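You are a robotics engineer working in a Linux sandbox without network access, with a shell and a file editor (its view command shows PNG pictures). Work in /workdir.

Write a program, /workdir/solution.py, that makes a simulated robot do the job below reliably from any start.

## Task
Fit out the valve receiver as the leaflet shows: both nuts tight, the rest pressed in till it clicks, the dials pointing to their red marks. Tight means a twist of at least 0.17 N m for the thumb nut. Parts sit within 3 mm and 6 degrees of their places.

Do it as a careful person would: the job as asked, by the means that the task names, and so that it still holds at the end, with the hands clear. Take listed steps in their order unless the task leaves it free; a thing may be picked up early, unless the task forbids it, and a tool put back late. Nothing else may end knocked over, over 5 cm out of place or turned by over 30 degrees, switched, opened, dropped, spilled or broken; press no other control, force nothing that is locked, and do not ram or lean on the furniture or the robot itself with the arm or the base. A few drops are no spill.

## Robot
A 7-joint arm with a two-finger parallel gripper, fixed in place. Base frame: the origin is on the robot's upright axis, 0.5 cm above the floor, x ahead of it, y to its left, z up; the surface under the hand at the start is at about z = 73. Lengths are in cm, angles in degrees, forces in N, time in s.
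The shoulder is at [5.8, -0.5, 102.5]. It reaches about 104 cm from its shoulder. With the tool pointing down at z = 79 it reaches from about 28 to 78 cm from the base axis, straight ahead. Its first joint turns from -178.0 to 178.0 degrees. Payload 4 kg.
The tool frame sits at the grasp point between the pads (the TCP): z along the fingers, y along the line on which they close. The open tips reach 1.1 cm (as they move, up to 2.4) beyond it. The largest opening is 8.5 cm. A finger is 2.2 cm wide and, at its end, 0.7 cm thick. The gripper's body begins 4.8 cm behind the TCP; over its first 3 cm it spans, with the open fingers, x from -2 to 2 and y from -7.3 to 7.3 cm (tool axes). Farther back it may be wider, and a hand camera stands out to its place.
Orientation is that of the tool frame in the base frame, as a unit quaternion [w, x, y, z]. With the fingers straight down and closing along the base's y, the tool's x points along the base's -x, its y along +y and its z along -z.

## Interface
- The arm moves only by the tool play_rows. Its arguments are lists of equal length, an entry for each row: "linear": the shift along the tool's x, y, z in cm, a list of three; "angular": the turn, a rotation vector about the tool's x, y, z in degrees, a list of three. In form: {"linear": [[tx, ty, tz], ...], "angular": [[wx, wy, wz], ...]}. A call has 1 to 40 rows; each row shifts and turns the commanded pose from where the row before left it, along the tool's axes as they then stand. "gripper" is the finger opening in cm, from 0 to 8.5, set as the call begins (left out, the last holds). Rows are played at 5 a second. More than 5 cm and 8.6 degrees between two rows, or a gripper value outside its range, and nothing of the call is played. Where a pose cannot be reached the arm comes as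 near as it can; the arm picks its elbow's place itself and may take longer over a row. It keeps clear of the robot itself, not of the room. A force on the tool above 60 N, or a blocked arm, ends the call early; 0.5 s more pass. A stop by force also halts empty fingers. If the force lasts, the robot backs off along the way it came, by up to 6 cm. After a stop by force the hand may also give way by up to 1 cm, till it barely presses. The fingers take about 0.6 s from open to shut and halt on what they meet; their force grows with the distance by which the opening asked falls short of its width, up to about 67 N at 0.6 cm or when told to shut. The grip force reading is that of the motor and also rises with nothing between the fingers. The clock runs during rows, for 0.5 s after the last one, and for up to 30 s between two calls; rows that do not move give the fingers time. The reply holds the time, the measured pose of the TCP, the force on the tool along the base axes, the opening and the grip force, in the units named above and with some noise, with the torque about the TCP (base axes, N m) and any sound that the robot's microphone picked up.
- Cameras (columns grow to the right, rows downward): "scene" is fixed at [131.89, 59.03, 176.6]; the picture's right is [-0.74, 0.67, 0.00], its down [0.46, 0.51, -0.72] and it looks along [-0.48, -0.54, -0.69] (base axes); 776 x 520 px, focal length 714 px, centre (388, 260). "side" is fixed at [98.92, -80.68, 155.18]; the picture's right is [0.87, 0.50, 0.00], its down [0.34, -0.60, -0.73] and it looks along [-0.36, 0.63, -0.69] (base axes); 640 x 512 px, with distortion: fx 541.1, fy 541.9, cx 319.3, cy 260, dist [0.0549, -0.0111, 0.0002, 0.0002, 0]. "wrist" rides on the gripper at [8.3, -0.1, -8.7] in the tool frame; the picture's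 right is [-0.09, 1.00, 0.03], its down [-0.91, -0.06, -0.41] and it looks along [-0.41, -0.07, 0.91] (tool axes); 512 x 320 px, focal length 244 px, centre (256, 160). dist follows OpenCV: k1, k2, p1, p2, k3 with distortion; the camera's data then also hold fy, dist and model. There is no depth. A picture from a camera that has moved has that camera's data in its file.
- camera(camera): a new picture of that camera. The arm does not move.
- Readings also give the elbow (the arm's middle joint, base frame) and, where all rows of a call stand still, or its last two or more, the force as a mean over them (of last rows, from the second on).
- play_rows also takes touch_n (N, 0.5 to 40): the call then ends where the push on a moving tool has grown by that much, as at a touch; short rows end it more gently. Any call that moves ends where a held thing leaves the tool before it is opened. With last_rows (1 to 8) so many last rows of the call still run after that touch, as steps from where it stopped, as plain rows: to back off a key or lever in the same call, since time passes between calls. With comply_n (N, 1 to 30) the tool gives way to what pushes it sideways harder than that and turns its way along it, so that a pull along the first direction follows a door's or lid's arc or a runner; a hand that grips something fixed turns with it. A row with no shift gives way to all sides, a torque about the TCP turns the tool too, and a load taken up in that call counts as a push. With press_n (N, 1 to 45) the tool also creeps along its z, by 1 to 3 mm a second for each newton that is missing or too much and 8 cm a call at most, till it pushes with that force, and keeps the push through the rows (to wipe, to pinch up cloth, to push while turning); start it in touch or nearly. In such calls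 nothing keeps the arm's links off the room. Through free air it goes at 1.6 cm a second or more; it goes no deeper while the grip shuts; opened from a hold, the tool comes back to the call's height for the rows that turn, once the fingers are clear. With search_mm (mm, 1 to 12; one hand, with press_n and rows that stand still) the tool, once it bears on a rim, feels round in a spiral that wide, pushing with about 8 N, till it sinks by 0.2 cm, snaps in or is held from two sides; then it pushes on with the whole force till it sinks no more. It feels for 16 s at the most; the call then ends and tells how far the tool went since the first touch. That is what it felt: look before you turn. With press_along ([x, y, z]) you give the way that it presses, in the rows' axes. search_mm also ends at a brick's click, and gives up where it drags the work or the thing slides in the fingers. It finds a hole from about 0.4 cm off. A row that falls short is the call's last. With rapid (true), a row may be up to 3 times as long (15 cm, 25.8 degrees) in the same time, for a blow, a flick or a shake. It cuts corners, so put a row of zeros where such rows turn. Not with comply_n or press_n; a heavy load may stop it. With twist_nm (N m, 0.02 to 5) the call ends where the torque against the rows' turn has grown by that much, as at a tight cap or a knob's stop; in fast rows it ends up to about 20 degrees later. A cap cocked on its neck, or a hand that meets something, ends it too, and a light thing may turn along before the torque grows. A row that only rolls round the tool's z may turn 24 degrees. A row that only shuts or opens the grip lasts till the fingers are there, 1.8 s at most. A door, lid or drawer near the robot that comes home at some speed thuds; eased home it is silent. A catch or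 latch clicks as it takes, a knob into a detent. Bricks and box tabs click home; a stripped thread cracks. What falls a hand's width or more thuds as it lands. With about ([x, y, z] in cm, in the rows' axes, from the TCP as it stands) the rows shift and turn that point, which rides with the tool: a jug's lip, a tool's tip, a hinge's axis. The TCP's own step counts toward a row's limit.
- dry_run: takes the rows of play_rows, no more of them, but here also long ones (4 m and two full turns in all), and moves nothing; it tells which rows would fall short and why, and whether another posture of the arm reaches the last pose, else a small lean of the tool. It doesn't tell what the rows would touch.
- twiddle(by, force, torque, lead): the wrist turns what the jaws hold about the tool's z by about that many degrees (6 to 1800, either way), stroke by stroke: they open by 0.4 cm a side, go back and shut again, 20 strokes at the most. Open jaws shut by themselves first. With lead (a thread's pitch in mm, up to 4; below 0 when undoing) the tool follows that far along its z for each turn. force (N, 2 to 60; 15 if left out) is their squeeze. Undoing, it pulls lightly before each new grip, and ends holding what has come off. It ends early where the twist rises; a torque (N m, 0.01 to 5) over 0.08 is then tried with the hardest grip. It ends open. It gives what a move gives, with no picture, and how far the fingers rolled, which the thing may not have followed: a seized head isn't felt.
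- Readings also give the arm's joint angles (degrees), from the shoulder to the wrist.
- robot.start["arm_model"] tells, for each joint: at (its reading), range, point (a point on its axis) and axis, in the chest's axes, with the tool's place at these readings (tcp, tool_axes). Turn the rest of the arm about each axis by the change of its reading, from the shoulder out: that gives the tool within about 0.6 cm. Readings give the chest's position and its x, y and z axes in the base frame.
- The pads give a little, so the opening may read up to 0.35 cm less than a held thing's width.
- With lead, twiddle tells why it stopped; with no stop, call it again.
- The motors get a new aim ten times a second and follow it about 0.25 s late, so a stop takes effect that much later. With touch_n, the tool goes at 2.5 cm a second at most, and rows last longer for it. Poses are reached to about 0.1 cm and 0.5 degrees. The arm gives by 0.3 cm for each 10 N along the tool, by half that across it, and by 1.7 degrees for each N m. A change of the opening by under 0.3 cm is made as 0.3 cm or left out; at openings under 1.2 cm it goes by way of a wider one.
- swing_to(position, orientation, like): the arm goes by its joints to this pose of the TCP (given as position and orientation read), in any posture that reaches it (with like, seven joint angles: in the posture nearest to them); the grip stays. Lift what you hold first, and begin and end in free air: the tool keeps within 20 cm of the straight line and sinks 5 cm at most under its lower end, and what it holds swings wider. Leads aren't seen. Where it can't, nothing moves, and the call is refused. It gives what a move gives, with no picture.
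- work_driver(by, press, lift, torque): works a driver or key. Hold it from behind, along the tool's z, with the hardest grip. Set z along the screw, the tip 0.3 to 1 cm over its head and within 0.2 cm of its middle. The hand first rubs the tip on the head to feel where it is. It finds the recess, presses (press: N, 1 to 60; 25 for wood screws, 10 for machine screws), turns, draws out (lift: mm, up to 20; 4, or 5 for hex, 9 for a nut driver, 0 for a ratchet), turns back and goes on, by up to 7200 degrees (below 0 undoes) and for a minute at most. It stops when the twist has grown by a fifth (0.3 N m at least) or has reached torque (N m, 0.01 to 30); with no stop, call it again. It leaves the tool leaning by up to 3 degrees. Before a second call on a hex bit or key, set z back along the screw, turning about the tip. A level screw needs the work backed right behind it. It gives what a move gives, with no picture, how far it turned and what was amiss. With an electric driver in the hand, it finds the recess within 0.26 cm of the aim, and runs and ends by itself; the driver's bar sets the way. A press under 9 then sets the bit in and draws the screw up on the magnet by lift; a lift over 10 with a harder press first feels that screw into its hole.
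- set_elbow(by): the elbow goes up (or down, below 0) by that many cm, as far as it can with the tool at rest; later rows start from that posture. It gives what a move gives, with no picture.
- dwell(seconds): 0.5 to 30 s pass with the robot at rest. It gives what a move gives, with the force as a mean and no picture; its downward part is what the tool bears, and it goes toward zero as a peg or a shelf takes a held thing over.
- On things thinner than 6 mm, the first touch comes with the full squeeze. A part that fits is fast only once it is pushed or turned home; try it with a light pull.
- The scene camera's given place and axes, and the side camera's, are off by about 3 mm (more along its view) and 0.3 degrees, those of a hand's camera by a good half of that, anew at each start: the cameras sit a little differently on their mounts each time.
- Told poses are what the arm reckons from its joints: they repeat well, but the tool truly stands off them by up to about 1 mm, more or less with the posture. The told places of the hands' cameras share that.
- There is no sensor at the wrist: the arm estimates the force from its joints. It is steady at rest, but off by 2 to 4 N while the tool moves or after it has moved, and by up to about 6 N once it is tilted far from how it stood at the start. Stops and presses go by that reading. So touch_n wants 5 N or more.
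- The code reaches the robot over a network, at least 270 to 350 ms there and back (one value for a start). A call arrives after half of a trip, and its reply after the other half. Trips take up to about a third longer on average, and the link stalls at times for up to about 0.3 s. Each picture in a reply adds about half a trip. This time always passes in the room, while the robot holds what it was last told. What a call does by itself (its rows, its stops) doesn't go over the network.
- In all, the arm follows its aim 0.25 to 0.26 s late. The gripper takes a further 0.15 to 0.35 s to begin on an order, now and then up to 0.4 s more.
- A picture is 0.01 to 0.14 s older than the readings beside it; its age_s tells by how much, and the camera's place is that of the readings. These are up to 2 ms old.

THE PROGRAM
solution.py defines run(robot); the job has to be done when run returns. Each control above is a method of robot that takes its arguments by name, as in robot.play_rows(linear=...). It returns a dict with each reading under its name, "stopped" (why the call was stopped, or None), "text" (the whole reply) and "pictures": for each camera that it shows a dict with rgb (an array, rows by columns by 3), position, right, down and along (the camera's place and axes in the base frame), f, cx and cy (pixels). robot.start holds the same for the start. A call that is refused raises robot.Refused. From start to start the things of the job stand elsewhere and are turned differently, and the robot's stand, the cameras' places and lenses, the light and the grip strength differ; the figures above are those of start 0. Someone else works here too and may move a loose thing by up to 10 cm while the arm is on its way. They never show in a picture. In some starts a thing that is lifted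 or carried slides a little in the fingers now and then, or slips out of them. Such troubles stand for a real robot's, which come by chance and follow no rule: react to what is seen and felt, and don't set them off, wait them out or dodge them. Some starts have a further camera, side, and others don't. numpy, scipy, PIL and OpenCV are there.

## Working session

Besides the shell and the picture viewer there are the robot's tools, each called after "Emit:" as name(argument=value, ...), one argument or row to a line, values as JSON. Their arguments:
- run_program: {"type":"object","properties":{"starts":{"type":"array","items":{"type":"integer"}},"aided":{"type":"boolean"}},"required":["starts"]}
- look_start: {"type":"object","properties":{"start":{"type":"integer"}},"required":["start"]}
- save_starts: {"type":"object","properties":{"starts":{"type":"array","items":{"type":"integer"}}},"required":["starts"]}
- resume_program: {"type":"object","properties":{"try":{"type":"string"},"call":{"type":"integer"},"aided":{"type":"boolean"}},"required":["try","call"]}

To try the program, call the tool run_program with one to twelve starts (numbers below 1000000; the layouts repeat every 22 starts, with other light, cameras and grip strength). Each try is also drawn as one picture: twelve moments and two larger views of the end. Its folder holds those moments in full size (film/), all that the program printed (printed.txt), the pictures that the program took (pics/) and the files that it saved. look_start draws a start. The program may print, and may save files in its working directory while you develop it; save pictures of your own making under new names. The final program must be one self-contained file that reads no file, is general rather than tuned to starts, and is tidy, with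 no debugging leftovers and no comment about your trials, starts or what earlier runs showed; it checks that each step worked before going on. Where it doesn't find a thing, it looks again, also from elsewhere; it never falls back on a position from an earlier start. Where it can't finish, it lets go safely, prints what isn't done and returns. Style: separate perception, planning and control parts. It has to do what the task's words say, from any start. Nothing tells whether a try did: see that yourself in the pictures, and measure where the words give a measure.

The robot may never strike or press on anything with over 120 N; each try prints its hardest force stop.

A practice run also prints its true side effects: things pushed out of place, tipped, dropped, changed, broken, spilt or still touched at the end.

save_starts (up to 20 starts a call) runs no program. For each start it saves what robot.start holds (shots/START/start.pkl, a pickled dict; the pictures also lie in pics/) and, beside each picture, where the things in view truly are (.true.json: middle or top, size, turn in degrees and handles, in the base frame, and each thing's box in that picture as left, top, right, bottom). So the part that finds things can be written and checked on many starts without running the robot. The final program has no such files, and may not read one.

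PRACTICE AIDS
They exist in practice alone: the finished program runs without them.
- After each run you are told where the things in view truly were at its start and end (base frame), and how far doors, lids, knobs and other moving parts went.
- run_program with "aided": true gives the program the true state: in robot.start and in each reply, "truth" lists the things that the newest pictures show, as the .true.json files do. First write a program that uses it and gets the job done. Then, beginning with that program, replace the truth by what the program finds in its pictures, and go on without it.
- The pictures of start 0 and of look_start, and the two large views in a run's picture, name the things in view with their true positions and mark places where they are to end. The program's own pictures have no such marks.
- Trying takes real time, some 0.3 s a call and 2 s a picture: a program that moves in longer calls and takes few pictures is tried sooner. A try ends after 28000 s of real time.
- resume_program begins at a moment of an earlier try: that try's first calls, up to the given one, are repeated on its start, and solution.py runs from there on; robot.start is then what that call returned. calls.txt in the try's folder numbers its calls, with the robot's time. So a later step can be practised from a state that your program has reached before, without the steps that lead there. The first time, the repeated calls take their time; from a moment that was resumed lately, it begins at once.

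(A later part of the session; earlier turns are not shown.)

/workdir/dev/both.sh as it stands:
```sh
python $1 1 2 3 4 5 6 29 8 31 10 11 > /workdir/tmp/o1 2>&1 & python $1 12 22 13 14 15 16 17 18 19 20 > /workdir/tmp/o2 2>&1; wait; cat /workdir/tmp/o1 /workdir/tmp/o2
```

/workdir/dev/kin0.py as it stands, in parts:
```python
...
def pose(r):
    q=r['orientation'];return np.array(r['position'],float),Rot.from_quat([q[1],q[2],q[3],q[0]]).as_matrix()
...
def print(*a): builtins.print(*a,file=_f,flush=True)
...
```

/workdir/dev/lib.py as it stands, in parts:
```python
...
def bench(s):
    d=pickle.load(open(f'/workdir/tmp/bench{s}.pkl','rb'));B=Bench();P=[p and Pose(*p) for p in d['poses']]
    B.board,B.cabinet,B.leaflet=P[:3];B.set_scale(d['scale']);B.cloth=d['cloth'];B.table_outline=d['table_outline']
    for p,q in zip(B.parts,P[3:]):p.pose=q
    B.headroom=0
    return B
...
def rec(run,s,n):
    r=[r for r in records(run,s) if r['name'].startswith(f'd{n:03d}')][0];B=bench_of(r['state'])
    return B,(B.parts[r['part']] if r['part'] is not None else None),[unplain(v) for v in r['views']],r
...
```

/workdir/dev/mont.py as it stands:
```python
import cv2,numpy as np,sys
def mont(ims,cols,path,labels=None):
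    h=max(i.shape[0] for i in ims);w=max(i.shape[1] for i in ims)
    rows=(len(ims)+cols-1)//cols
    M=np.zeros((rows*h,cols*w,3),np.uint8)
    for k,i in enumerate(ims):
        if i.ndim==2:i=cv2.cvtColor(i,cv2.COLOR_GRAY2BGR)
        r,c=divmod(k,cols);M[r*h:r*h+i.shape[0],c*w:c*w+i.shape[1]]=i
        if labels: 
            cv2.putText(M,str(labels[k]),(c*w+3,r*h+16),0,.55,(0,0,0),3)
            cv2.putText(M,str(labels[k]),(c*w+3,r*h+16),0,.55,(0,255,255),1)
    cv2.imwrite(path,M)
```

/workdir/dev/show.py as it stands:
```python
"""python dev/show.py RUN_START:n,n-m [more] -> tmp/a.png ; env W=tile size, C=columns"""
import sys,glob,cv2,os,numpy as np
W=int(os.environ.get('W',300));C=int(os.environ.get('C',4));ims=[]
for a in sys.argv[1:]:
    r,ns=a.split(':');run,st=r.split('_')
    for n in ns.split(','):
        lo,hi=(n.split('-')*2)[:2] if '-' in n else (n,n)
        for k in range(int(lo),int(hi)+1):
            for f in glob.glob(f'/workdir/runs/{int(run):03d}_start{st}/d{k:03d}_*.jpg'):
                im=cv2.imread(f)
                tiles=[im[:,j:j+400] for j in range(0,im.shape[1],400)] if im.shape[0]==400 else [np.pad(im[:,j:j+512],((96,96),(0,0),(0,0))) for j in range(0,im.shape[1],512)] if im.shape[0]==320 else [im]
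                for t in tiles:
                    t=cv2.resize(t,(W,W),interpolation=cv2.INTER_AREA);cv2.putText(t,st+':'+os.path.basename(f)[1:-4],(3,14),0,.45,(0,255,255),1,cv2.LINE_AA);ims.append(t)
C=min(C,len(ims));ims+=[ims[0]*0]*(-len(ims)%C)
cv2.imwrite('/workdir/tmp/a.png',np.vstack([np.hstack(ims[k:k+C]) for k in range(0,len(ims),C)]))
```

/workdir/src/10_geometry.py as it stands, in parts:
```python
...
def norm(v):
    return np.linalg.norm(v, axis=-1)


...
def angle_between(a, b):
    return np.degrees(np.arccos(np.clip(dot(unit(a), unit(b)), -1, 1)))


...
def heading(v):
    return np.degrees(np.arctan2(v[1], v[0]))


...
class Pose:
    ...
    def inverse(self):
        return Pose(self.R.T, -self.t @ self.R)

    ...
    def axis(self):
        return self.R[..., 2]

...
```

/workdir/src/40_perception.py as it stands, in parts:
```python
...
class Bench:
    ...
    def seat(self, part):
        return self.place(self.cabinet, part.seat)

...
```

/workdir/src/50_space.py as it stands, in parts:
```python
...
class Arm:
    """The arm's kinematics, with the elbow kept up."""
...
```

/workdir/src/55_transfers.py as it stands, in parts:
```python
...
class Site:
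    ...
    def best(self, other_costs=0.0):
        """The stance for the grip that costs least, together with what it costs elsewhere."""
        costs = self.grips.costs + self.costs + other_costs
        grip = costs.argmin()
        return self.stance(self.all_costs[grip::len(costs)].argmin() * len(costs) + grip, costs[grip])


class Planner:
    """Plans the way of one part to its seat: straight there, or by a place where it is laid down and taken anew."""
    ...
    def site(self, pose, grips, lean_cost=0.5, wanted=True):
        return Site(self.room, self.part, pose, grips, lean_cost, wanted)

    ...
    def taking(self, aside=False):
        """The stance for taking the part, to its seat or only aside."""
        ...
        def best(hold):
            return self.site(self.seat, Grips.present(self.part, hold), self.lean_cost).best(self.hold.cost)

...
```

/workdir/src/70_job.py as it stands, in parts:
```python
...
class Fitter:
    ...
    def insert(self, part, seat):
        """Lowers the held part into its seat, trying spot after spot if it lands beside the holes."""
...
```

View /workdir/tmp/a.png

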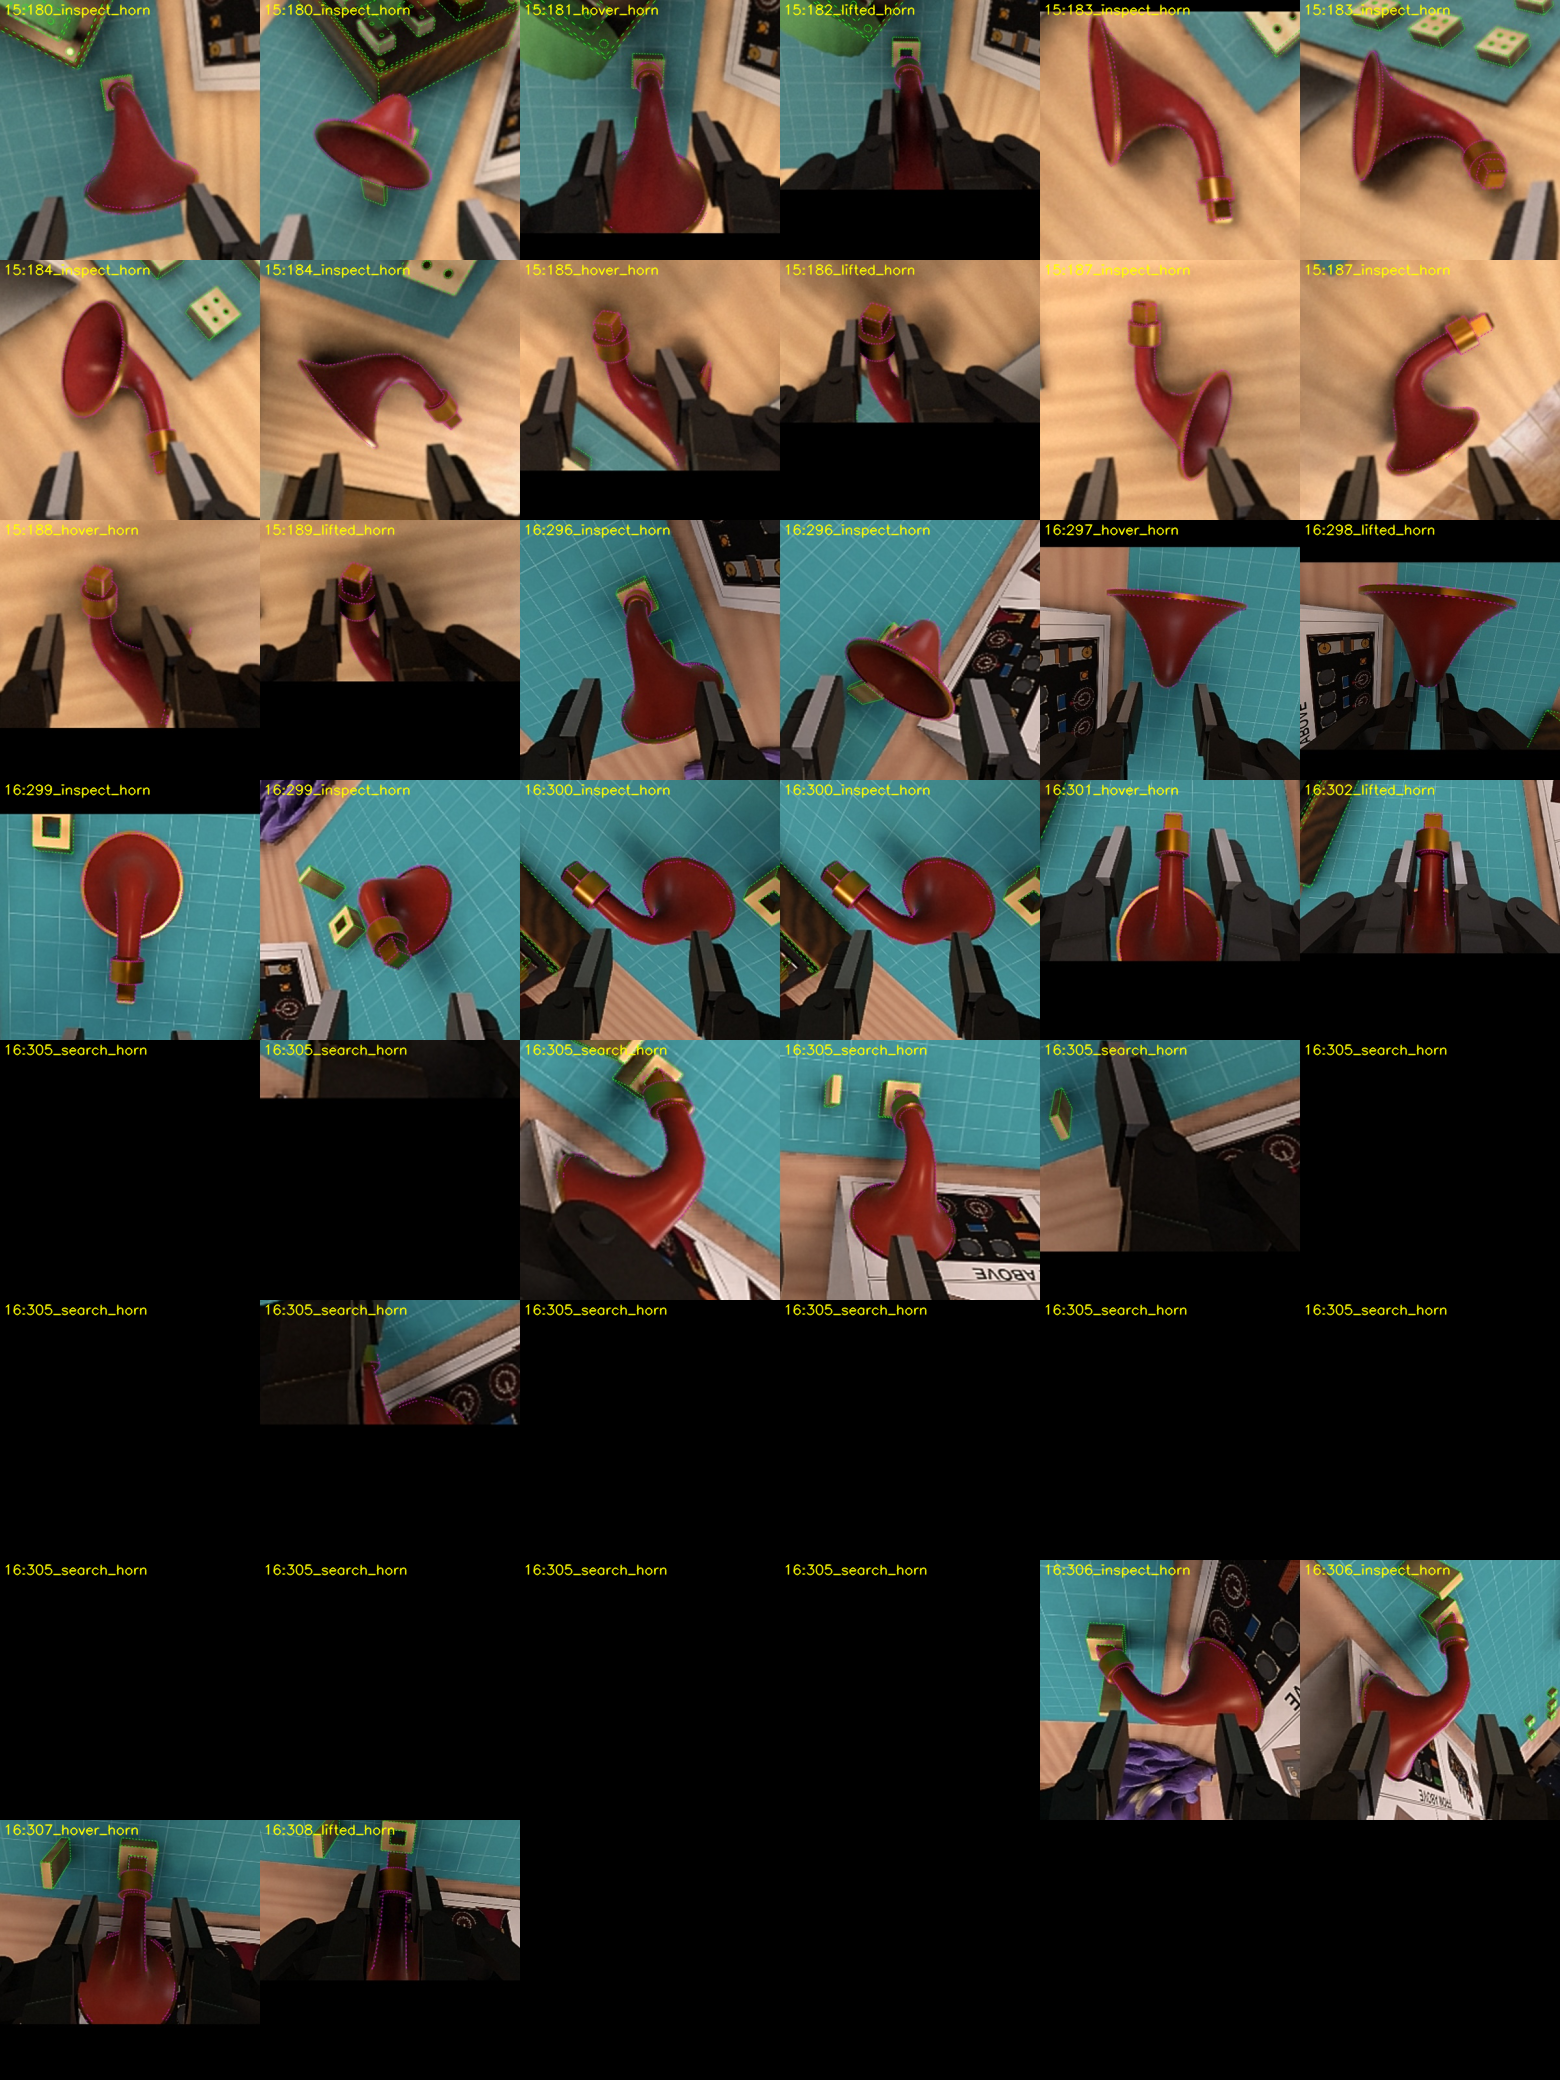

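```bash
cd /workdir && cat src/50_space.py; cat dev/testplan.py
```

```text
# ======================================================================================
# Planning: the arm's postures and the room that it has
# ======================================================================================

UPPER_ARM, FOREARM, HAND_LENGTH, FULL_STRETCH = 42.07, 31.44, 30.95, 72.8
JOINT_AXES = np.array([Z, Y, -Z, Y, -Z, Y, -Z])
EASY_JOINTS = np.array([[-150, -60, -150, 26, -145, -100, -145], [150, 100, 150, 130, 145, 100, 145]])
UTMOST_JOINTS = np.array([[-170, -90, -170, 12, -171, -114, -171], [170, 120, 170, 141, 171, 114, 171]])


class Arm:
    """The arm's kinematics, with the elbow kept up."""

    def __init__(self, start):
        self.shoulder = np.array(start["chest position"]) + 6 * X

    def postures(self, tools):
        """The joint angles for each tool pose, for both ways of turning the wrist."""
        wrist = (tools.t - tools.axis * HAND_LENGTH - self.shoulder).reshape(-1, 3)
        bend = np.arccos(np.clip((dot(wrist, wrist) - UPPER_ARM ** 2 - FOREARM ** 2) / (2 * UPPER_ARM * FOREARM), -1, 1))
        pan = np.arctan2(wrist[:, 1], wrist[:, 0])
        stoop = np.arctan2(norm(wrist[:, :2]), wrist[:, 2]) - np.arctan2(np.sin(bend), UPPER_ARM / FOREARM + np.cos(bend))
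        M = Rotation.from_euler("ZY", np.c_[pan, stoop + bend]).as_matrix().swapaxes(1, 2) @ (tools.R * [-1, -1, 1])
        joints = np.degrees(np.c_[pan, stoop, 0 * pan, bend, np.arctan2(-M[:, 1, 2], M[:, 0, 2]),
                                  np.arccos(np.clip(M[:, 2, 2], -1, 1)), np.arctan2(-M[:, 2, 1], -M[:, 2, 0])])
        return np.array([joints, wrap(joints * [1, 1, 1, 1, 1, -1, 1] + [0, 0, 0, 0, 180, 0, 180])])

    def chain(self, joints):
        """The elbows, wrists and tool poses for rows of joint angles."""
        turns = [turn(np.outer(angles, axis)) for angles, axis in zip(joints.T, JOINT_AXES)]
        upper = turns[0] @ turns[1]
        fore = upper @ turns[2] @ turns[3]
        hand = fore @ turns[4] @ turns[5] @ turns[6] * [-1, -1, 1]
        elbows = self.shoulder + UPPER_ARM * upper[..., 2]
        wrists = elbows + FOREARM * fore[..., 2]
        return elbows, wrists, Poses(hand, wrists + HAND_LENGTH * hand[..., 2])

    def spine(self, joints):
        """Points along the middle of the links, for rows of joint angles."""
        elbows, wrists, tools = self.chain(joints)
        knots = [0.7 * self.shoulder + 0.3 * elbows, elbows, wrists, tools.t - 18 * tools.axis]
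        return np.concatenate([np.linspace(a, b, 9, axis=1) for a, b in zip(knots, knots[1:])], 1)

    def raised(self, tool, height):
        """A pose straight above another, drawn in as far as the arm's length demands."""
        wrist = tool.t - tool.axis * HAND_LENGTH - self.shoulder
        stretch = max(FULL_STRETCH, norm(wrist))
        excess = max(norm(wrist[:2]) - np.sqrt(max(stretch ** 2 - (wrist[2] + height) ** 2, 0)), 0)
        return tool.shifted(Z * height - unit(wrist * [1, 1, 0]) * excess)


def strain(joints):
    """The cost of postures near the joints' limits or with a straight wrist; infinite past the limits."""
    excess = np.maximum((joints[..., None, :] - EASY_JOINTS) / (UTMOST_JOINTS - EASY_JOINTS), 0).max(-2)
    cost = (excess ** 2).sum(-1) + np.maximum(1 - np.abs(joints[..., 5]) / 20, 0)
    return np.where(excess.max(-1) > 1, np.inf, cost)


def lattice(blocks, spacing):
    """Points over the outside of a body made of boxes."""
    points = np.vstack([list(product(*(np.linspace(low, high, int(np.ceil((high - low) / spacing)) + 1)
                                       for low, high in block.T))) for block in blocks])
    return points[~((points[:, None] > blocks[:, 0] + 0.01) & (points[:, None] < blocks[:, 1] - 0.01)).all(2).any(1)]


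@cache
def hand_points(opening):
    """Points close together on the pads, and farther apart on the rest of the hand."""
    fingers = finger_blocks(opening)
    return lattice(fingers[[0, 1, 4, 5]], 0.56), lattice(np.vstack([fingers[[2, 3, 6, 7]], body_blocks(opening)]), 1.4)


class Relief:
    """A map of the heights of all that stands round a point."""

    def __init__(self, ground, points, centre, half, cell):
        self.corner, self.cell, self.widened = centre[:2] - half, cell, {}
        self.heights = np.float32(ground(level_grid(centre, half, cell)))
        points = points[(np.abs(points - centre)[:, :2] < half - 1).all(1)]
        np.maximum.at(self.heights, self.cells(points), np.float32(points[:, 2]))

    def cells(self, points):
        return tuple(np.clip((points[..., k] - self.corner[k]) / self.cell + 0.5, 0, len(self.heights) - 1).astype(int)
                     for k in (0, 1))

    def gaps(self, points, margin):
        """For each set of points, how far it could sink if everything were wider by the margin."""
        if margin not in self.widened:
            reach = norm(level_grid((0, 0, 0), int(margin / self.cell), 1)) * self.cell <= margin
            self.widened[margin] = cv2.dilate(self.heights, reach.astype(np.uint8))
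        return (points[..., 2] - self.widened[margin][self.cells(points)]).min(-1)


class Room:
    """The free space over the bench, with one part (the one being handled) left out."""

    def __init__(self, arm, bench, but=None):
        self.arm, self.ground, self.points = arm, bench.safe_ground, bench.obstacles(but)
        self.relief = Relief(self.ground, self.points, arm.shoulder, 110, 0.4)
        self.swing_floor = bench.table + (12 if bench.lost else 7)
        self.close_ups = {}

    def close_up(self, point):
        """A finer relief round a point."""
        key = tuple(np.round(point[:2]))
        if key not in self.close_ups:
            self.close_ups[key] = Relief(self.ground, self.points, point, 13, 0.1)
        return self.close_ups[key]

    def arm_gaps(self, joints):
        return self.relief.gaps(self.arm.spine(joints), 4.0) - 4.6

    def hand_gaps(self, tools, opening, margin, load=np.empty((0, 3))):
        pads, body = hand_points(round(opening, 1))
        return self.relief.gaps(tools(np.vstack([pads[::5], body, load])), margin)

    def swing_is_clear(self, start, end, opening, load):
        joints = np.linspace(start, end, int(np.abs(end - start) @ [3, 3, 2, 2, 1, 1, 0.5] / 4) + 2)
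        tools = self.arm.chain(joints)[2]
        arm_gaps = self.arm_gaps(joints)
        return (tools(np.vstack([*hand_points(round(opening)), load]))[..., 2].min() > self.swing_floor
                and self.hand_gaps(tools, opening, 2.1, load).min() > 2.2
                and arm_gaps.min() >= min(2.0, *arm_gaps[[0, -1]]))

    def route(self, tool, joints, goal, wrist_way, opening, load):
        """How to get to a goal: a pose to rise to, and the posture to swing to before coming down; or None."""
        way = np.abs(self.arm.postures(tool)[:, 0] - joints).sum(1).argmin()
        for rise, fall in sorted(product((0, 3, 6, 9, 13, 18, 26, 36), repeat=2), key=sum):
            above = self.arm.raised(tool, rise)
            start = joints + wrap(self.arm.postures(above) - self.arm.postures(tool))[way, 0]
            end, arrival = (self.arm.postures(self.arm.raised(goal, height))[wrist_way, 0] for height in (fall, 0))
            if np.isfinite(strain(end)) and np.abs(end - arrival).max() < 70 and self.swing_is_clear(start, end, opening, load):
                return above, end
        return None

    def swing_legs(self, start, end):
        """The postures at which to break a swing so that the tool keeps near a straight line in each leg."""
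        path = self.arm.chain(np.linspace(start, end, 11))[2].t
        if norm(path - np.linspace(path[0], path[-1], 11)).max() < 14 and path[:, 2].min() > path[[0, -1], 2].min() - 3:
            return [end]
        return self.swing_legs(start, (start + end) / 2) + self.swing_legs((start + end) / 2, end)

    def viewpoint(self, mount, point, distance, joints, others, side):
        """A tool pose and wrist way for looking at a point from near one side, but not as the other views do; or None."""
        sides = np.array([Z] + [turn(level(a) * tilt) @ Z for tilt in (15, 30, 45, 58) for a in range(0, 360, 30)])
        sides, ups, ranges = map(np.array, zip(*product(sides, map(level, range(0, 360, 30)), (1, 1.2, 1.5, 2))))
        right = unit(np.cross(ups, sides))
        R = np.stack([right, np.cross(right, sides), -sides], 2) @ mount.R.T
        tools = Poses(R, point + sides * ranges[:, None] * distance - R @ mount.t)
        postures = self.arm.postures(tools)
        costs = strain(postures) + np.abs(postures - joints).max(-1) / 120 + 2 * ranges + (8 - 6 * side[2]) * (1 - sides @ side)
        costs += 4 * (self.relief.gaps(point + sides[:, None] * np.arange(2.0, 25)[:, None], 0.6) < 0)
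        for view in others:
            costs += 4 * np.maximum(1 - angle_between(sides, view.camera.t - point) / 50, 0)
        for way, index in zip(*np.unravel_index(np.argsort(costs, None)[:np.isfinite(costs).sum()], costs.shape)):
            if (all(self.hand_gaps(tools[[index]], opening, 1.7)[0] > 1.5 for opening in (8.5, 1.5))
                    and self.arm_gaps(postures[way, [index]])[0] > 1):
                return tools[index], way
        return None
from lib import *
arm=Arm({'chest position':[0,0,102.48]})
for s in map(int,sys.argv[1:]):
    B=bench(s);out=[];t=time.time()
    for p in B.parts:
        if p.pose:
            P=p.pose(p.shape.vertices);p.pose=p.pose.shifted(Z*max(0,(B.ground(P)-P[:,2]).max()))
    for p in B.parts:
        goal=B.seat(p)
        if p.pose is None:p.pose=goal;continue
        P=Planner(arm,np.array([8.3,0,-8.7]),B,p);T=P.taking();n=p.kind.name[:5]
        if np.isfinite(T.cost):
            if T.cost>6 or getattr(T,'note','')=='anyhow':out.append(f'{n} {getattr(T,"note","d")[0]}{T.cost:.1f}/{P.goal.best().cost:.1f}')
        else:
            out.append(f'{n.upper()} X[goal {P.goal.best().cost:.1f} relay {P.relays[0][0]:.1f}]')
            for k in range(4):
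                t0=time.time();r=P.raking()
                if not r:out.append('NO RAKE');break
                p.pose=p.pose.shifted(r[2]);P=Planner(arm,np.array([8.3,0,-8.7]),B,p);T=P.taking();out.append(f'rake {r[2]} lean {angle_between(r[0].axis,-Z):.0f} -> {T.cost:.1f} ({time.time()-t0:.1f}s)')
                if T:break
        p.pose=goal;p.seated=True
    print(s,f'{time.time()-t:.0f}s',' '.join(out),flush=True)
```

```bash
cd /workdir/dev && cat > horn1.py <<'E'
from lib import *
from collections import defaultdict
for s,n in ((15,180),(16,296),(4,130),(15,184),(3,120)):
    B,p,V,r=rec(10,s,n);arm=Arm({'chest position':r['state']['shoulder']-6*X})
    P=Planner(arm,np.array([8.3,0,-8.7]),B,p);G=P.firm;src=P.site(p.pose,G)
    d=B.seat(p).inverse(arm.shoulder);d2=p.pose.inverse(arm.shoulder)
    print('==',s,'shoulder from seat',d.round(),'from source',d2.round(),'up',p.pose.R[2])
    for name,S in(('goal',P.goal),('src',src)):
        o=defaultdict(lambda:np.inf)
        for i in np.flatnonzero(np.isfinite(S.costs)):
            ax=G.tools.R[i][:,2];pin=round((G.tools[i](G.contacts[i]))[2])
            lean=round(angle_between(ax,-Z));k=(pin,lean,round(heading(-ax)/30)*30 if lean%180 else round(heading(G.tools.R[i][:,0])/30)*30)
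            o[k]=min(o[k],S.costs[i]+G.costs[i])
        g=defaultdict(list)
        for k in sorted(o):g[k[:2]].append(f'{k[2]}')
        print(name,' | '.join(f'p{k[0]} L{k[1]} c{min(v for kk,v in o.items() if kk[:2]==k):.1f}: '+','.join(v) for k,v in g.items()))
E
python horn1.py
```

```text
== 15 shoulder from seat [ 26. -43.  21.] from source [-7. 51. 26.] up [-0.  0.  1.]
goal p3 L12 c1.3: 180 | p3 L24 c1.6: 180 | p3 L35 c2.6: 180
src 
== 16 shoulder from seat [-6. 88. 21.] from source [-9. 46. 27.] up [ 0. -0.  1.]
goal p3 L55 c5.1: 90 | p3 L65 c3.6: 90
src p1 L24 c1.0: -180,180 | p1 L35 c1.2: -180,180 | p1 L45 c1.2: 180 | p1 L55 c1.5: 180 | p1 L65 c1.8: 180 | p3 L12 c1.3: 180 | p3 L24 c1.4: 180 | p3 L35 c1.5: 180 | p3 L45 c1.7: -180,180 | p3 L55 c2.1: -180,180 | p3 L65 c2.6: -180,180 | p3 L78 c3.6: 180
== 4 shoulder from seat [-46.  69.  18.] from source [-21. -39.  41.] up [-1.   -0.01  0.01]
goal 
src p1 L24 c2.2: 180 | p1 L35 c0.8: -180,180 | p1 L45 c0.5: -180,-150,180 | p1 L55 c0.3: -180,-150,180 | p1 L65 c0.1: -180,-150,180 | p1 L78 c0.0: -180,-150,180 | p1 L90 c0.0: -180,-150,180 | p1 L105 c0.1: -180,-150,180 | p1 L120 c0.2: -180,-150 | p3 L24 c2.7: 180 | p3 L35 c1.3: -180,150,180 | p3 L45 c1.3: -180,-150,150,180 | p3 L55 c1.1: -180,-150,180 | p3 L65 c0.8: -180,-150,180 | p3 L78 c0.5: -180,-150 | p3 L90 c0.5: -180,-150,180 | p3 L105 c0.6: -180,-150,180 | p3 L120 c1.3: -180,-150,180 | p3 L140 c3.2: -150
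== 15 shoulder from seat [ 26. -43.  21.] from source [67. -5. 11.] up [ 0.5   0.84 -0.21]
goal p3 L12 c1.3: 180 | p3 L24 c1.8: 180 | p3 L35 c2.9: 180
src p1 L78 c1.1: 60 | p1 L90 c0.2: 30,60 | p1 L105 c0.1: 30,60 | p1 L120 c0.4: 30,60 | p1 L140 c0.8: 30,60 | p3 L105 c0.8: 60 | p3 L120 c1.3: 60 | p3 L140 c1.6: 60
== 3 shoulder from seat [-51. -28.  21.] from source [-5. 45. 27.] up [-0. -0.  1.]
goal p3 L0 c1.6: 0,180 | p3 L12 c1.3: -180,180 | p3 L24 c1.6: -180,180 | p3 L35 c2.4: 180 | p3 L65 c3.4: -90 | p3 L78 c3.6: -90 | p3 L90 c4.5: -90,-60
src p1 L24 c1.2: -180,180 | p1 L35 c1.2: -180,180 | p1 L45 c1.2: 180 | p3 L0 c1.5: 0,180 | p3 L12 c1.1: 180 | p3 L24 c1.2: 180 | p3 L35 c1.5: -180,180 | p3 L45 c1.7: -180,180 | p3 L55 c2.3: 180 | p3 L65 c3.6: 180
```

```bash
cd /workdir/dev && cat > horn2.py <<'E'
from lib import *
arm=Arm({'chest position':[0,0,102.48]})
for s in map(int,sys.argv[1:]):
    B=bench(s);p=B.parts[-1];t=time.time()
    for o in B.parts[:-1]:o.pose=B.seat(o);o.seated=True
    P=Planner(arm,np.array([8.3,0,-8.7]),B,p);T=P.taking();d=B.seat(p).inverse(arm.shoulder);G=P.firm
    src=P.site(p.pose,G)
    ax=G.tools.axis[np.isfinite(P.goal.costs)]
    print(s,'seat %.0f h%.0f'%(norm(d[:2]),heading(d)),'goal %.1f n%d'%(P.goal.best().cost,np.isfinite(P.goal.costs).sum()),sorted({round(heading(-a)/30)*30%360 for a in ax if a[2]>-.99}),'| up',p.pose.R[2].round(1),'dist %.0f'%norm((p.middle-arm.shoulder)[:2]),'src %.1f'%src.best().cost,getattr(T,'note','direct'),'%.1f'%T.cost,'%.0fs'%(time.time()-t),flush=True)
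E
sh both.sh horn2.py
```

```text
1 seat 57 h179 goal 2.6 n78 [90, 180, 270] | up [-1.  0.  0.] dist 54 src 0.0 relay 5.4 1s
2 seat 54 h-84 goal 1.3 n22 [180, 240, 270] | up [-1.  0. -0.] dist 45 src 0.0 direct 3.2 1s
3 seat 58 h-152 goal 1.1 n81 [180, 270] | up [-0. -0.  1.] dist 45 src 1.0 direct 1.1 1s
4 seat 82 h118 goal 4.1 n8 [90] | up [-1.  0. -0.] dist 53 src 0.0 relay 8.3 2s
5 seat 59 h-145 goal 1.3 n20 [180] | up [-0.  0.  1.] dist 45 src 1.0 direct 1.3 1s
6 seat 64 h174 goal 2.3 n35 [90, 180] | up [-0.  0.  1.] dist 56 src 1.2 direct 2.4 1s
29 seat 36 h-113 goal 1.3 n24 [150, 180] | up [-1.  0.  0.] dist 57 src 0.0 direct 3.4 1s
8 seat 65 h-178 goal 2.1 n18 [180] | up [-0.  0.  1.] dist 61 src 1.2 direct 2.8 1s
31 seat 56 h-83 goal 1.3 n36 [180] | up [-0. -0.  1.] dist 55 src 1.5 direct 1.5 1s
10 seat 60 h160 goal 1.2 n52 [90, 180] | up [-0. -0.  1.] dist 44 src 1.1 direct 1.3 1s
11 seat 49 h-82 goal 1.3 n20 [180] | up [-1. -0.  0.] dist 56 src 0.0 relay 3.2 1s
12 seat 44 h-90 goal 1.3 n18 [180] | up [-1.   0.   0.1] dist 50 src 0.3 relay 3.8 1s
22 seat 58 h-105 goal 1.3 n16 [180, 270] | up [-1.  0.  0.] dist 48 src 0.0 relay 3.9 1s
13 seat 53 h-82 goal 1.1 n34 [180] | up [-0. -0.  1.] dist 56 src 1.5 direct 1.5 1s
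14 seat 69 h84 goal 1.5 n26 [90, 180] | up [-0.  0.  1.] dist 73 src 3.0 direct 3.6 1s
15 seat 51 h-84 goal 1.3 n20 [180] | up [0. 0. 1.] dist 51 src 3.6 direct 3.6 1s
16 seat 80 h96 goal 3.4 n17 [90] | up [0. 0. 1.] dist 48 src 1.2 relay 7.3 2s
17 seat 74 h67 goal 2.8 n17 [90] | up [-0.  0.  1.] dist 44 src 1.1 relay 7.2 2s
18 seat 72 h109 goal 1.3 n29 [90, 180] | up [-0. -0.  1.] dist 44 src 1.2 direct 1.4 1s
19 seat 58 h1 goal 1.3 n27 [90, 180, 270] | up [-0.  0.  1.] dist 47 src 1.0 direct 1.3 1s
20 seat 80 h152 goal 1.6 n16 [180] | up [-0.  0.  1.] dist 56 src 1.1 direct 1.7 1s
```

```bash
cd /workdir
W=300 C=5 python dev/show.py 10_29:127-136; awk '/== horn attempt 1 /,/== horn attempt 2 /' runs/010_start29/log.txt | grep -v '^   \.' | cut -c1-170 | awk '!/^poke/ || ++n%4==1'
```

```text
== horn attempt 1 call 1223 t 2830 cpu 122 wall 4982
cabinet [ 0.5   0.07 -0.03] [0.19 0.03 0.62] support 0.38
refit 0.66 search 0.67 board z 74.81 support 0.38
tumbled 0.67
d126_inspect_horn q 0.67 true-est [ 0.25 -0.03 -0.09] tilt 90/89 yaw -89.0/138
plan direct 3.4 lean 77.0 [-0.75 -0.    2.09] 3.4 horn
hover shift [-0.07 -0.02  0.  ]
d127_hover_horn q 0.43 true-est [ 0.32 -0.01 -0.09] tilt 90/90 yaw -89.0/135
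width 1.48 for 1.6 arrived True
hold q 0.10 [-0.03 -0.02 -0.01] [-0.5   1.47  0.58] other 0.13 [-0.48  0.    0.34] [-0.45  6.69  0.35] 
d128_lifted_horn q 0.11 true-est [ 0.32 -0.07  0.01] tilt 90/91 yaw -88.0/46
seating 1.6 lean 15.0
hold q 0.02 [-0.   -0.   -0.01] [0.06 0.93 0.1 ] other 0.03 [0.06 0.   0.4 ] [-0.16 -4.76 -0.04] 
d129_seat_horn q 0.02 true-est [ 0.12 -0.02 -0.31] tilt 2/2 yaw 39.0/-52
cabinet unseen
hold q 0.01 [-0.02 -0.   -0.02] [0.11 2.16 0.18] other 0.00 [-0.06  0.02 -0.04] [ 0.46  4.12 -0.48] 
d130_seat_horn q 0.01 true-est [ 0.05  0.06 -0.34] tilt 2/1 yaw 39.0/-52
cabinet unseen
poke [0. 0. 0.] h 0.35 [-0.   -0.    1.51] elev 47
d131_stuck_horn q 0.00 true-est [ 0.08 -0.05 -0.31] tilt 2/2 yaw 38.0/-52
poke [-0.35  0.    0.  ] h 0.31 [-0.31  0.05  1.47] elev 47
poke [-0.15  0.   -0.1 ] h 0.29 [-0.08  0.03  1.45] elev 47
poke [-0.05  0.   -0.08] h 0.23 [-0.08  0.01  1.39] elev 47
poke [0.23 0.   0.  ] h 0.18 [ 0.26 -0.05  1.34] elev 47
poke [ 0.03 -0.1   0.  ] h 0.20 [ 0.1  -0.13  1.36] elev 47
poke [0.05 0.   0.1 ] h 0.19 [ 0.03 -0.    1.35] elev 47
searched [ 0.02 -0.42  0.92]
seating 3.6 lean 15.0
hold q 0.03 [-0.1   0.01 -0.08] [-1.09 -0.73  0.47] other -0.00 [-0.04 -0.01 -0.03] [  0.44 -10.88  -0.05] 
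d132_seat_horn q 0.03 true-est [ 0.48 -0.03 -0.46] tilt 12/5 yaw 45.0/-52
cabinet unseen
hold q 0.02 [-0.08  0.01 -0.06] [-1.25 -0.98  0.52] other -0.01 [-0.04 -0.   -0.03] [  0.1  -10.84   0.05] 
d133_seat_horn q 0.01 true-est [ 0.42 -0.05 -0.46] tilt 15/3 yaw 45.0/-52
cabinet unseen
d134_stuck_horn q -0.00 true-est [ 0.47 -0.08 -0.56] tilt 16/2 yaw 45.0/-52
poke [-0.1  0.   0. ] h -0.19 [-0.1  -0.    0.97] elev 49
pressed 12 [-0.01 -0.11 -0.07] [-0.13 -0.08 -0.26] [ 0.96 -6.5  13.33] lead [-0.09 -0.02 -0.   -0.   -0.   -0.  ]
pressed 20 [ 0.   -0.19 -0.12] [-0.12 -0.35 -0.39] [ 0.3  -8.53 20.91] lead [-0.22 -0.04 -0.01  0.24  0.13  0.01]
pressed 30 [-0.03 -0.2  -0.19] [ 0.59 -0.67 -0.16] [ 3.04 -8.84 30.53] lead [-0.47 -0.03 -0.02  0.56  0.71  0.02]
pressed 40 [-0.03 -0.17 -0.17] [-0.17  0.31 -0.55] [  2.98 -11.32  40.3 ] lead [-0.68  0.02 -0.03 -0.03  1.85  0.01]
pressed 45 [-0.03 -0.16 -0.2 ] [ 0.09  0.06 -0.51] [  2.67 -10.97  45.74] lead [-0.77  0.   -0.03  0.18  1.73  0.01]
pressed 45 [-0.03 -0.15 -0.19] [ 0.09  0.06 -0.51] [  2.7  -10.64  45.96] lead [-0.79 -0.02 -0.03  0.12  1.67  0.01]
pressed 55 [-0.02 -0.16 -0.2 ] [ 0.14 -0.09 -0.5 ] [  1.55 -11.19  53.64] lead [-0.79 -0.02 -0.03  0.12  1.67  0.01]
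NO CLICK [-0.03  0.14 -0.11] [ 0.11  0.44 -0.29]
eased [ 0.31 -0.03  0.71] [-0.05 -0.17 -0.03]
hold q -0.03 [-0.   -0.02 -0.  ] [ 0.59 -0.01 -0.04] other -0.02 [-0.01 -0.01 -0.01] [ 0.43 -7.93  0.24] 
cabinet unseen
noclick misfit [ 0.22 -0.19  0.63] [-2.1   0.73  0.17]
d135_noclick_horn q -0.01 true-est [ 0.59 -0.23 -0.61] tilt 23/1 yaw 46.0/-52
cabinet [-0.22  0.08 -0.11] [ 0.1   0.05 -0.39] support 0.58
d136_done_horn q -0.16 true-est [14.19  1.67 -9.81] tilt 101/1 yaw 163.0/-52
== horn attempt 2 call 1337 t 3090 cpu 131 wall 5418
```

View /workdir/tmp/a.png

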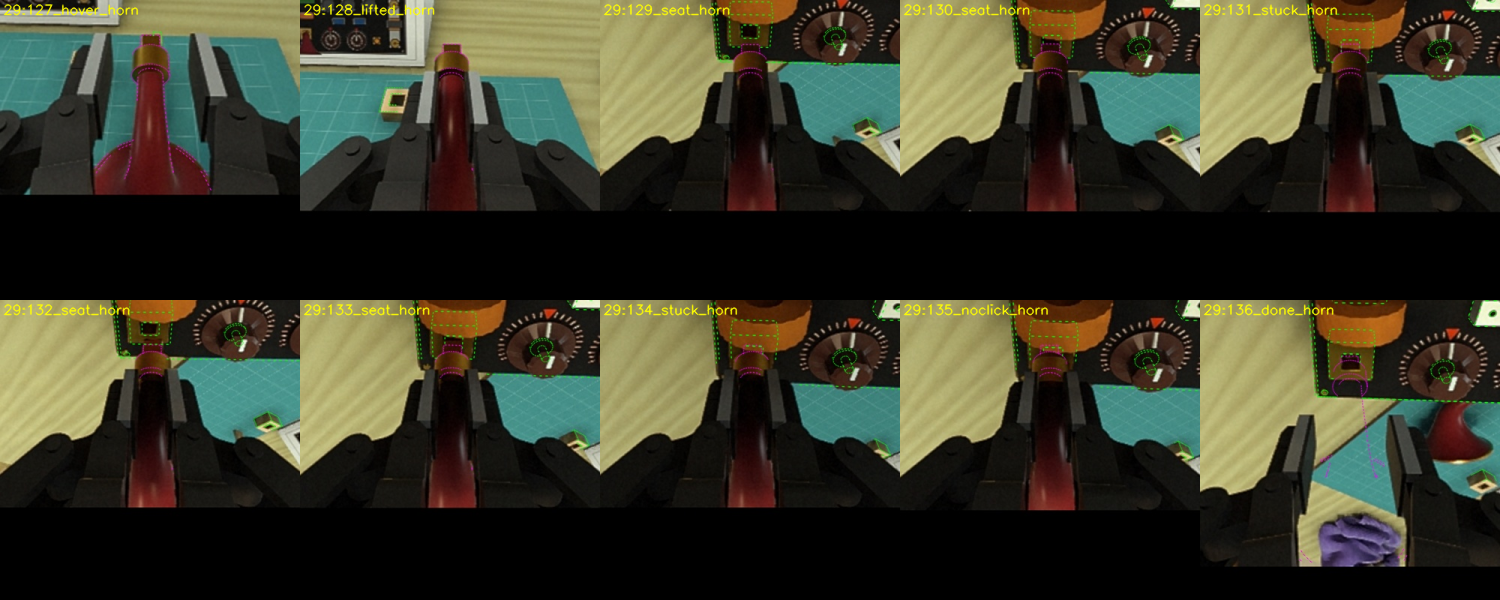

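```bash
cd /workdir
for s in 0 1 2 3 4 6 13 14 15 16 29 31; do python dev/brief.py 10_$s ' no\[|in seat' | grep -v -E '^(thumb|transf)' | sed "s/^/$s /" | cut -c1-330; done; echo; python dev/brief.py 10_0 'condenser' | cut -c1-250
```

```text
1 condenser#3 c452 t1063: d034 q0.95; direct 3.0/45; S2.4/44; REFUSED; SLID; S2.6/33; P25(h-0.02 [-0.2 0.08 0.]); se[0.01 -0.67 0.07]; no[0.05 0.74 -0.04]; S4.5/34; P25(h-0.11 [0.2 0.08 0.]); se[0.38 -0.62 0.01]; no[-0.45 0.74 -0.07]; S6.1/33; P25(h-0.16 [0.2 0.08 0.]); se[-0.14 -0.59 -0.05]; no[0.13 0.72 -0.14]; L0.3 anyhow;
1 pilot light#4 c1445 t3453: d118 q0.78; direct 2.8/51; S2.2/35; REFUSED; P25(h-0.07 [0.12 0. 0.]); se[0.65 -0.1 0.7]; S2.5/35; P7(h0.08 [-0.35 0. 0.]); no[-0.2 0.24 0.07]; S2.6/34; CAB(0.8 -0.2 -0.1 -1.4 s0.49); P25(h-0.05 [0. 0. 0.]); se[0.23 0.16 0.71]; S3.6/35; P25(h0.08 [-0.15 0. 0.]); se[-0.72 0.28 0.76]; L0.7;
1 pilot light#5 c1688 t4065: d134 q0.86; direct 2.6/44; S2.9/46; SLID; S1.8/39; P1; no[0.06 -0.19 -1.12]; S1.8/39; CAB(-0.5 0.6 -0.1 -0.1 s0.59); P1; no[-0.08 -0.03 -1.]; S1.8/39; P1; no[0.1 -0.09 -1.03]; L0.4 anyhow;
1 pilot light#6 c1770 t4265: d147 q0.79; d148 q0.85; direct 4.6/38; S4.1/55; REFUSED; P25(h0.20 [0.15 -0.1 0.]); se[-0.44 0.36 0.84]; S6.1/56; P25(h0.21 [0.15 -0.1 0.]); se[0.51 0.29 0.86]; S8.1/55; P25(h0.23 [0.15 -0.1 0.]); se[1.09 0.12 0.87]; S9.7/55; P1; no[0.07 -0.04 0.2]; d163
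1 pilot light#11 c2889 t6980: d215 q1.01; direct 3.8/53; S2.4/34; REFUSED; CAB(-0.4 -0.1 -0.0 -1.2 s0.39); P25(h-0.05 [-0.03 0. 0.]); se[0.08 -0.06 0.7]; S2.8/35; P25(h0.00 [0.1 -0.18 0.]); se[-0.26 0.58 0.78]; S3.1/34; P25(h0.07 [-0.15 0. 0.]); se[0.41 -0.3 0.23]; no[0.49 0.12 0.25]; S3.5/38; REFUSED; P22(h0.07 [0.48 0. 0.]); n
1 pilot light#12 c3177 t7645: d232 q0.88; direct 4.7/24; S4.2/63; P13(h0.07 [0.25 0. 0.]); CAB(-0.3 0.2 -0.1 0.5 s0.31); no[0.36 -0.17 0.14]; S6.5/63; P13(h0.15 [0.25 0. 0.]); no[0.45 0.28 0.17]; S8.4/64; P19(h0.12 [0.38 0. 0.]); CAB(0.3 -0.1 0.0 2.5 s0.31); no[0.36 0.53 0.15]; S9.8/65; P13(h0.09 [0.25 0. 0.]); no[0.43 0.21 0.13
1 pilot light#13 c3386 t8095: d251 q0.83; direct 3.9/42; S2.9/43; CAB(-0.6 -0.5 -0.1 -4.0 s0.51); SLID; S1.5/25; P1; no[-0.18 0.09 -2.13]; S1.6/25; SLID; S1.3/12; P1; no[0.01 -0.01 -2.85]; L0.1 anyhow;
1 pilot light#15 c3475 t8302: d266 q0.79; direct 3.7/42; S3.1/43; P25(h0.07 [-0.1 -0.2 0.]); se[-0.2 -0.08 0.83]; S3.4/44; REFUSED; SLID; S2.2/39; REFUSED; P1; no[0.07 -0.02 -1.68]; S2.2/38; P1; no[0.22 -0.14 -2.11]; L1.7;
2 condenser#10 c889 t1910: d066 q0.60; direct 2.9/55; SLID; S2.2/40; P1; no[-0.13 -0.16 -0.69]; d072
2 dial#1 c1063 t2259: d082 q1.12; direct 0.1/0; S0.1/1; P9(h0.12 [0.05 0.1 0.]); no[-0.02 0.04 0.37]; d089
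2 dial#2 c1116 t2385: d090 q0.83; !in seat [-0.01 -0.03 0.45]; CLICK30; CAB(-0.0 0.4 -0.0 -0.9 s0.43); d092
6 red valve#1 c1129 t2439: d098 q0.60; direct 0.6/12; S0.5/10; SLID; S0.5/9; P1; no[-0.05 -0.05 -2.66]; S0.5/10; P1; no[-0.11 -0.28 -2.66]; S1.0/10; P1; no[-0.01 -0.39 -2.62]; L0.0 anyhow;
29 orange coil#1 c753 t1740: d079 q1.29; direct 2.7/37; S2.0/45; P22(h0.05 [0.33 0. 0.]); CAB(-0.1 0.5 0.0 0.9 s0.35); no[-0.29 0.24 -2.42]; S2.0/44; TROUBLE it slipped out of the fingers;
29 horn#1 c1223 t2830: CAB(0.5 0.1 -0.0 0.6 s0.38); d126 q0.67; direct 3.4/77; S1.6/15; P25(h0.35 [0.05 0. 0.1]); se[0.02 -0.42 0.92]; S3.6/15; P7(h-0.20 [0.33 0. 0.]); no[0.22 -0.19 0.63]; d136

condenser#1 c766 t1580: d039 q0.85; anyhow 6.7/14; TROUBLE no clear way for the arm;
condenser#2 c778 t1605: d040 q0.92; anyhow 7.1/14; TROUBLE it has moved;
condenser#3 c793 t1640: d042 q0.88; d043 q0.90; relay 5.1/45; L0.6; REFUSED; TROUBLE there is no way to take it;
condenser#1 c830 t1744: d046 q0.81; anyhow 2.6/0; SLID; L0.0 anyhow;
condenser#2 c854 t1806: d049 q0.95; anyhow 1.7/0; L0.4 anyhow;
condenser#3 c876 t1864: d052 q0.92; anyhow 1.7/0; L0.3 anyhow;
condenser#6 c899 t1917: d055 q0.86; relay 5.0/0; L0.0;
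condenser#4 c922 t1971: d058 q0.91; anyhow 1.7/0; L0.4 anyhow;
condenser#5 c945 t2025: d061 q0.92; anyhow 1.7/0; L0.6 anyhow;
condenser#6 c968 t2092: d064 q0.89; anyhow 1.7/0; L0.5 anyhow;
condenser#7 c991 t2142: d067 q0.86; direct 2.5/55; S1.5/38; P2(h0.07 [-0.12 0. 0.]); CLICK12; d073
condenser#7 c1026 t2218: d074 q0.97; anyhow 2.2/0; L0.4 anyhow;
condenser#8 c1049 t2267: d077 q0.93; anyhow 1.7/0; L0.4 anyhow;
condenser#9 c1072 t2318: d080 q0.95; anyhow 2.0/0; L0.2 anyhow;
condenser#10 c1095 t2370: d083 q1.02; anyhow 1.8/0; L0.5 anyhow;
condenser#11 c1118 t2420: d086 q1.04; anyhow 2.2/0; L0.6 anyhow;
condenser#12 c1141 t2474: d089 q0.90; anyhow 2.2/14; L0.3 anyhow;
condenser#13 c1164 t2528: d092 q0.98; anyhow 1.7/0; L0.4 anyhow;
condenser#14 c1187 t2583: d095 q0.96; anyhow 2.0/0; L0.1 anyhow;
condenser#15 c1210 t2633: d098 q1.00; anyhow 1.7/0; L0.4 anyhow;
```

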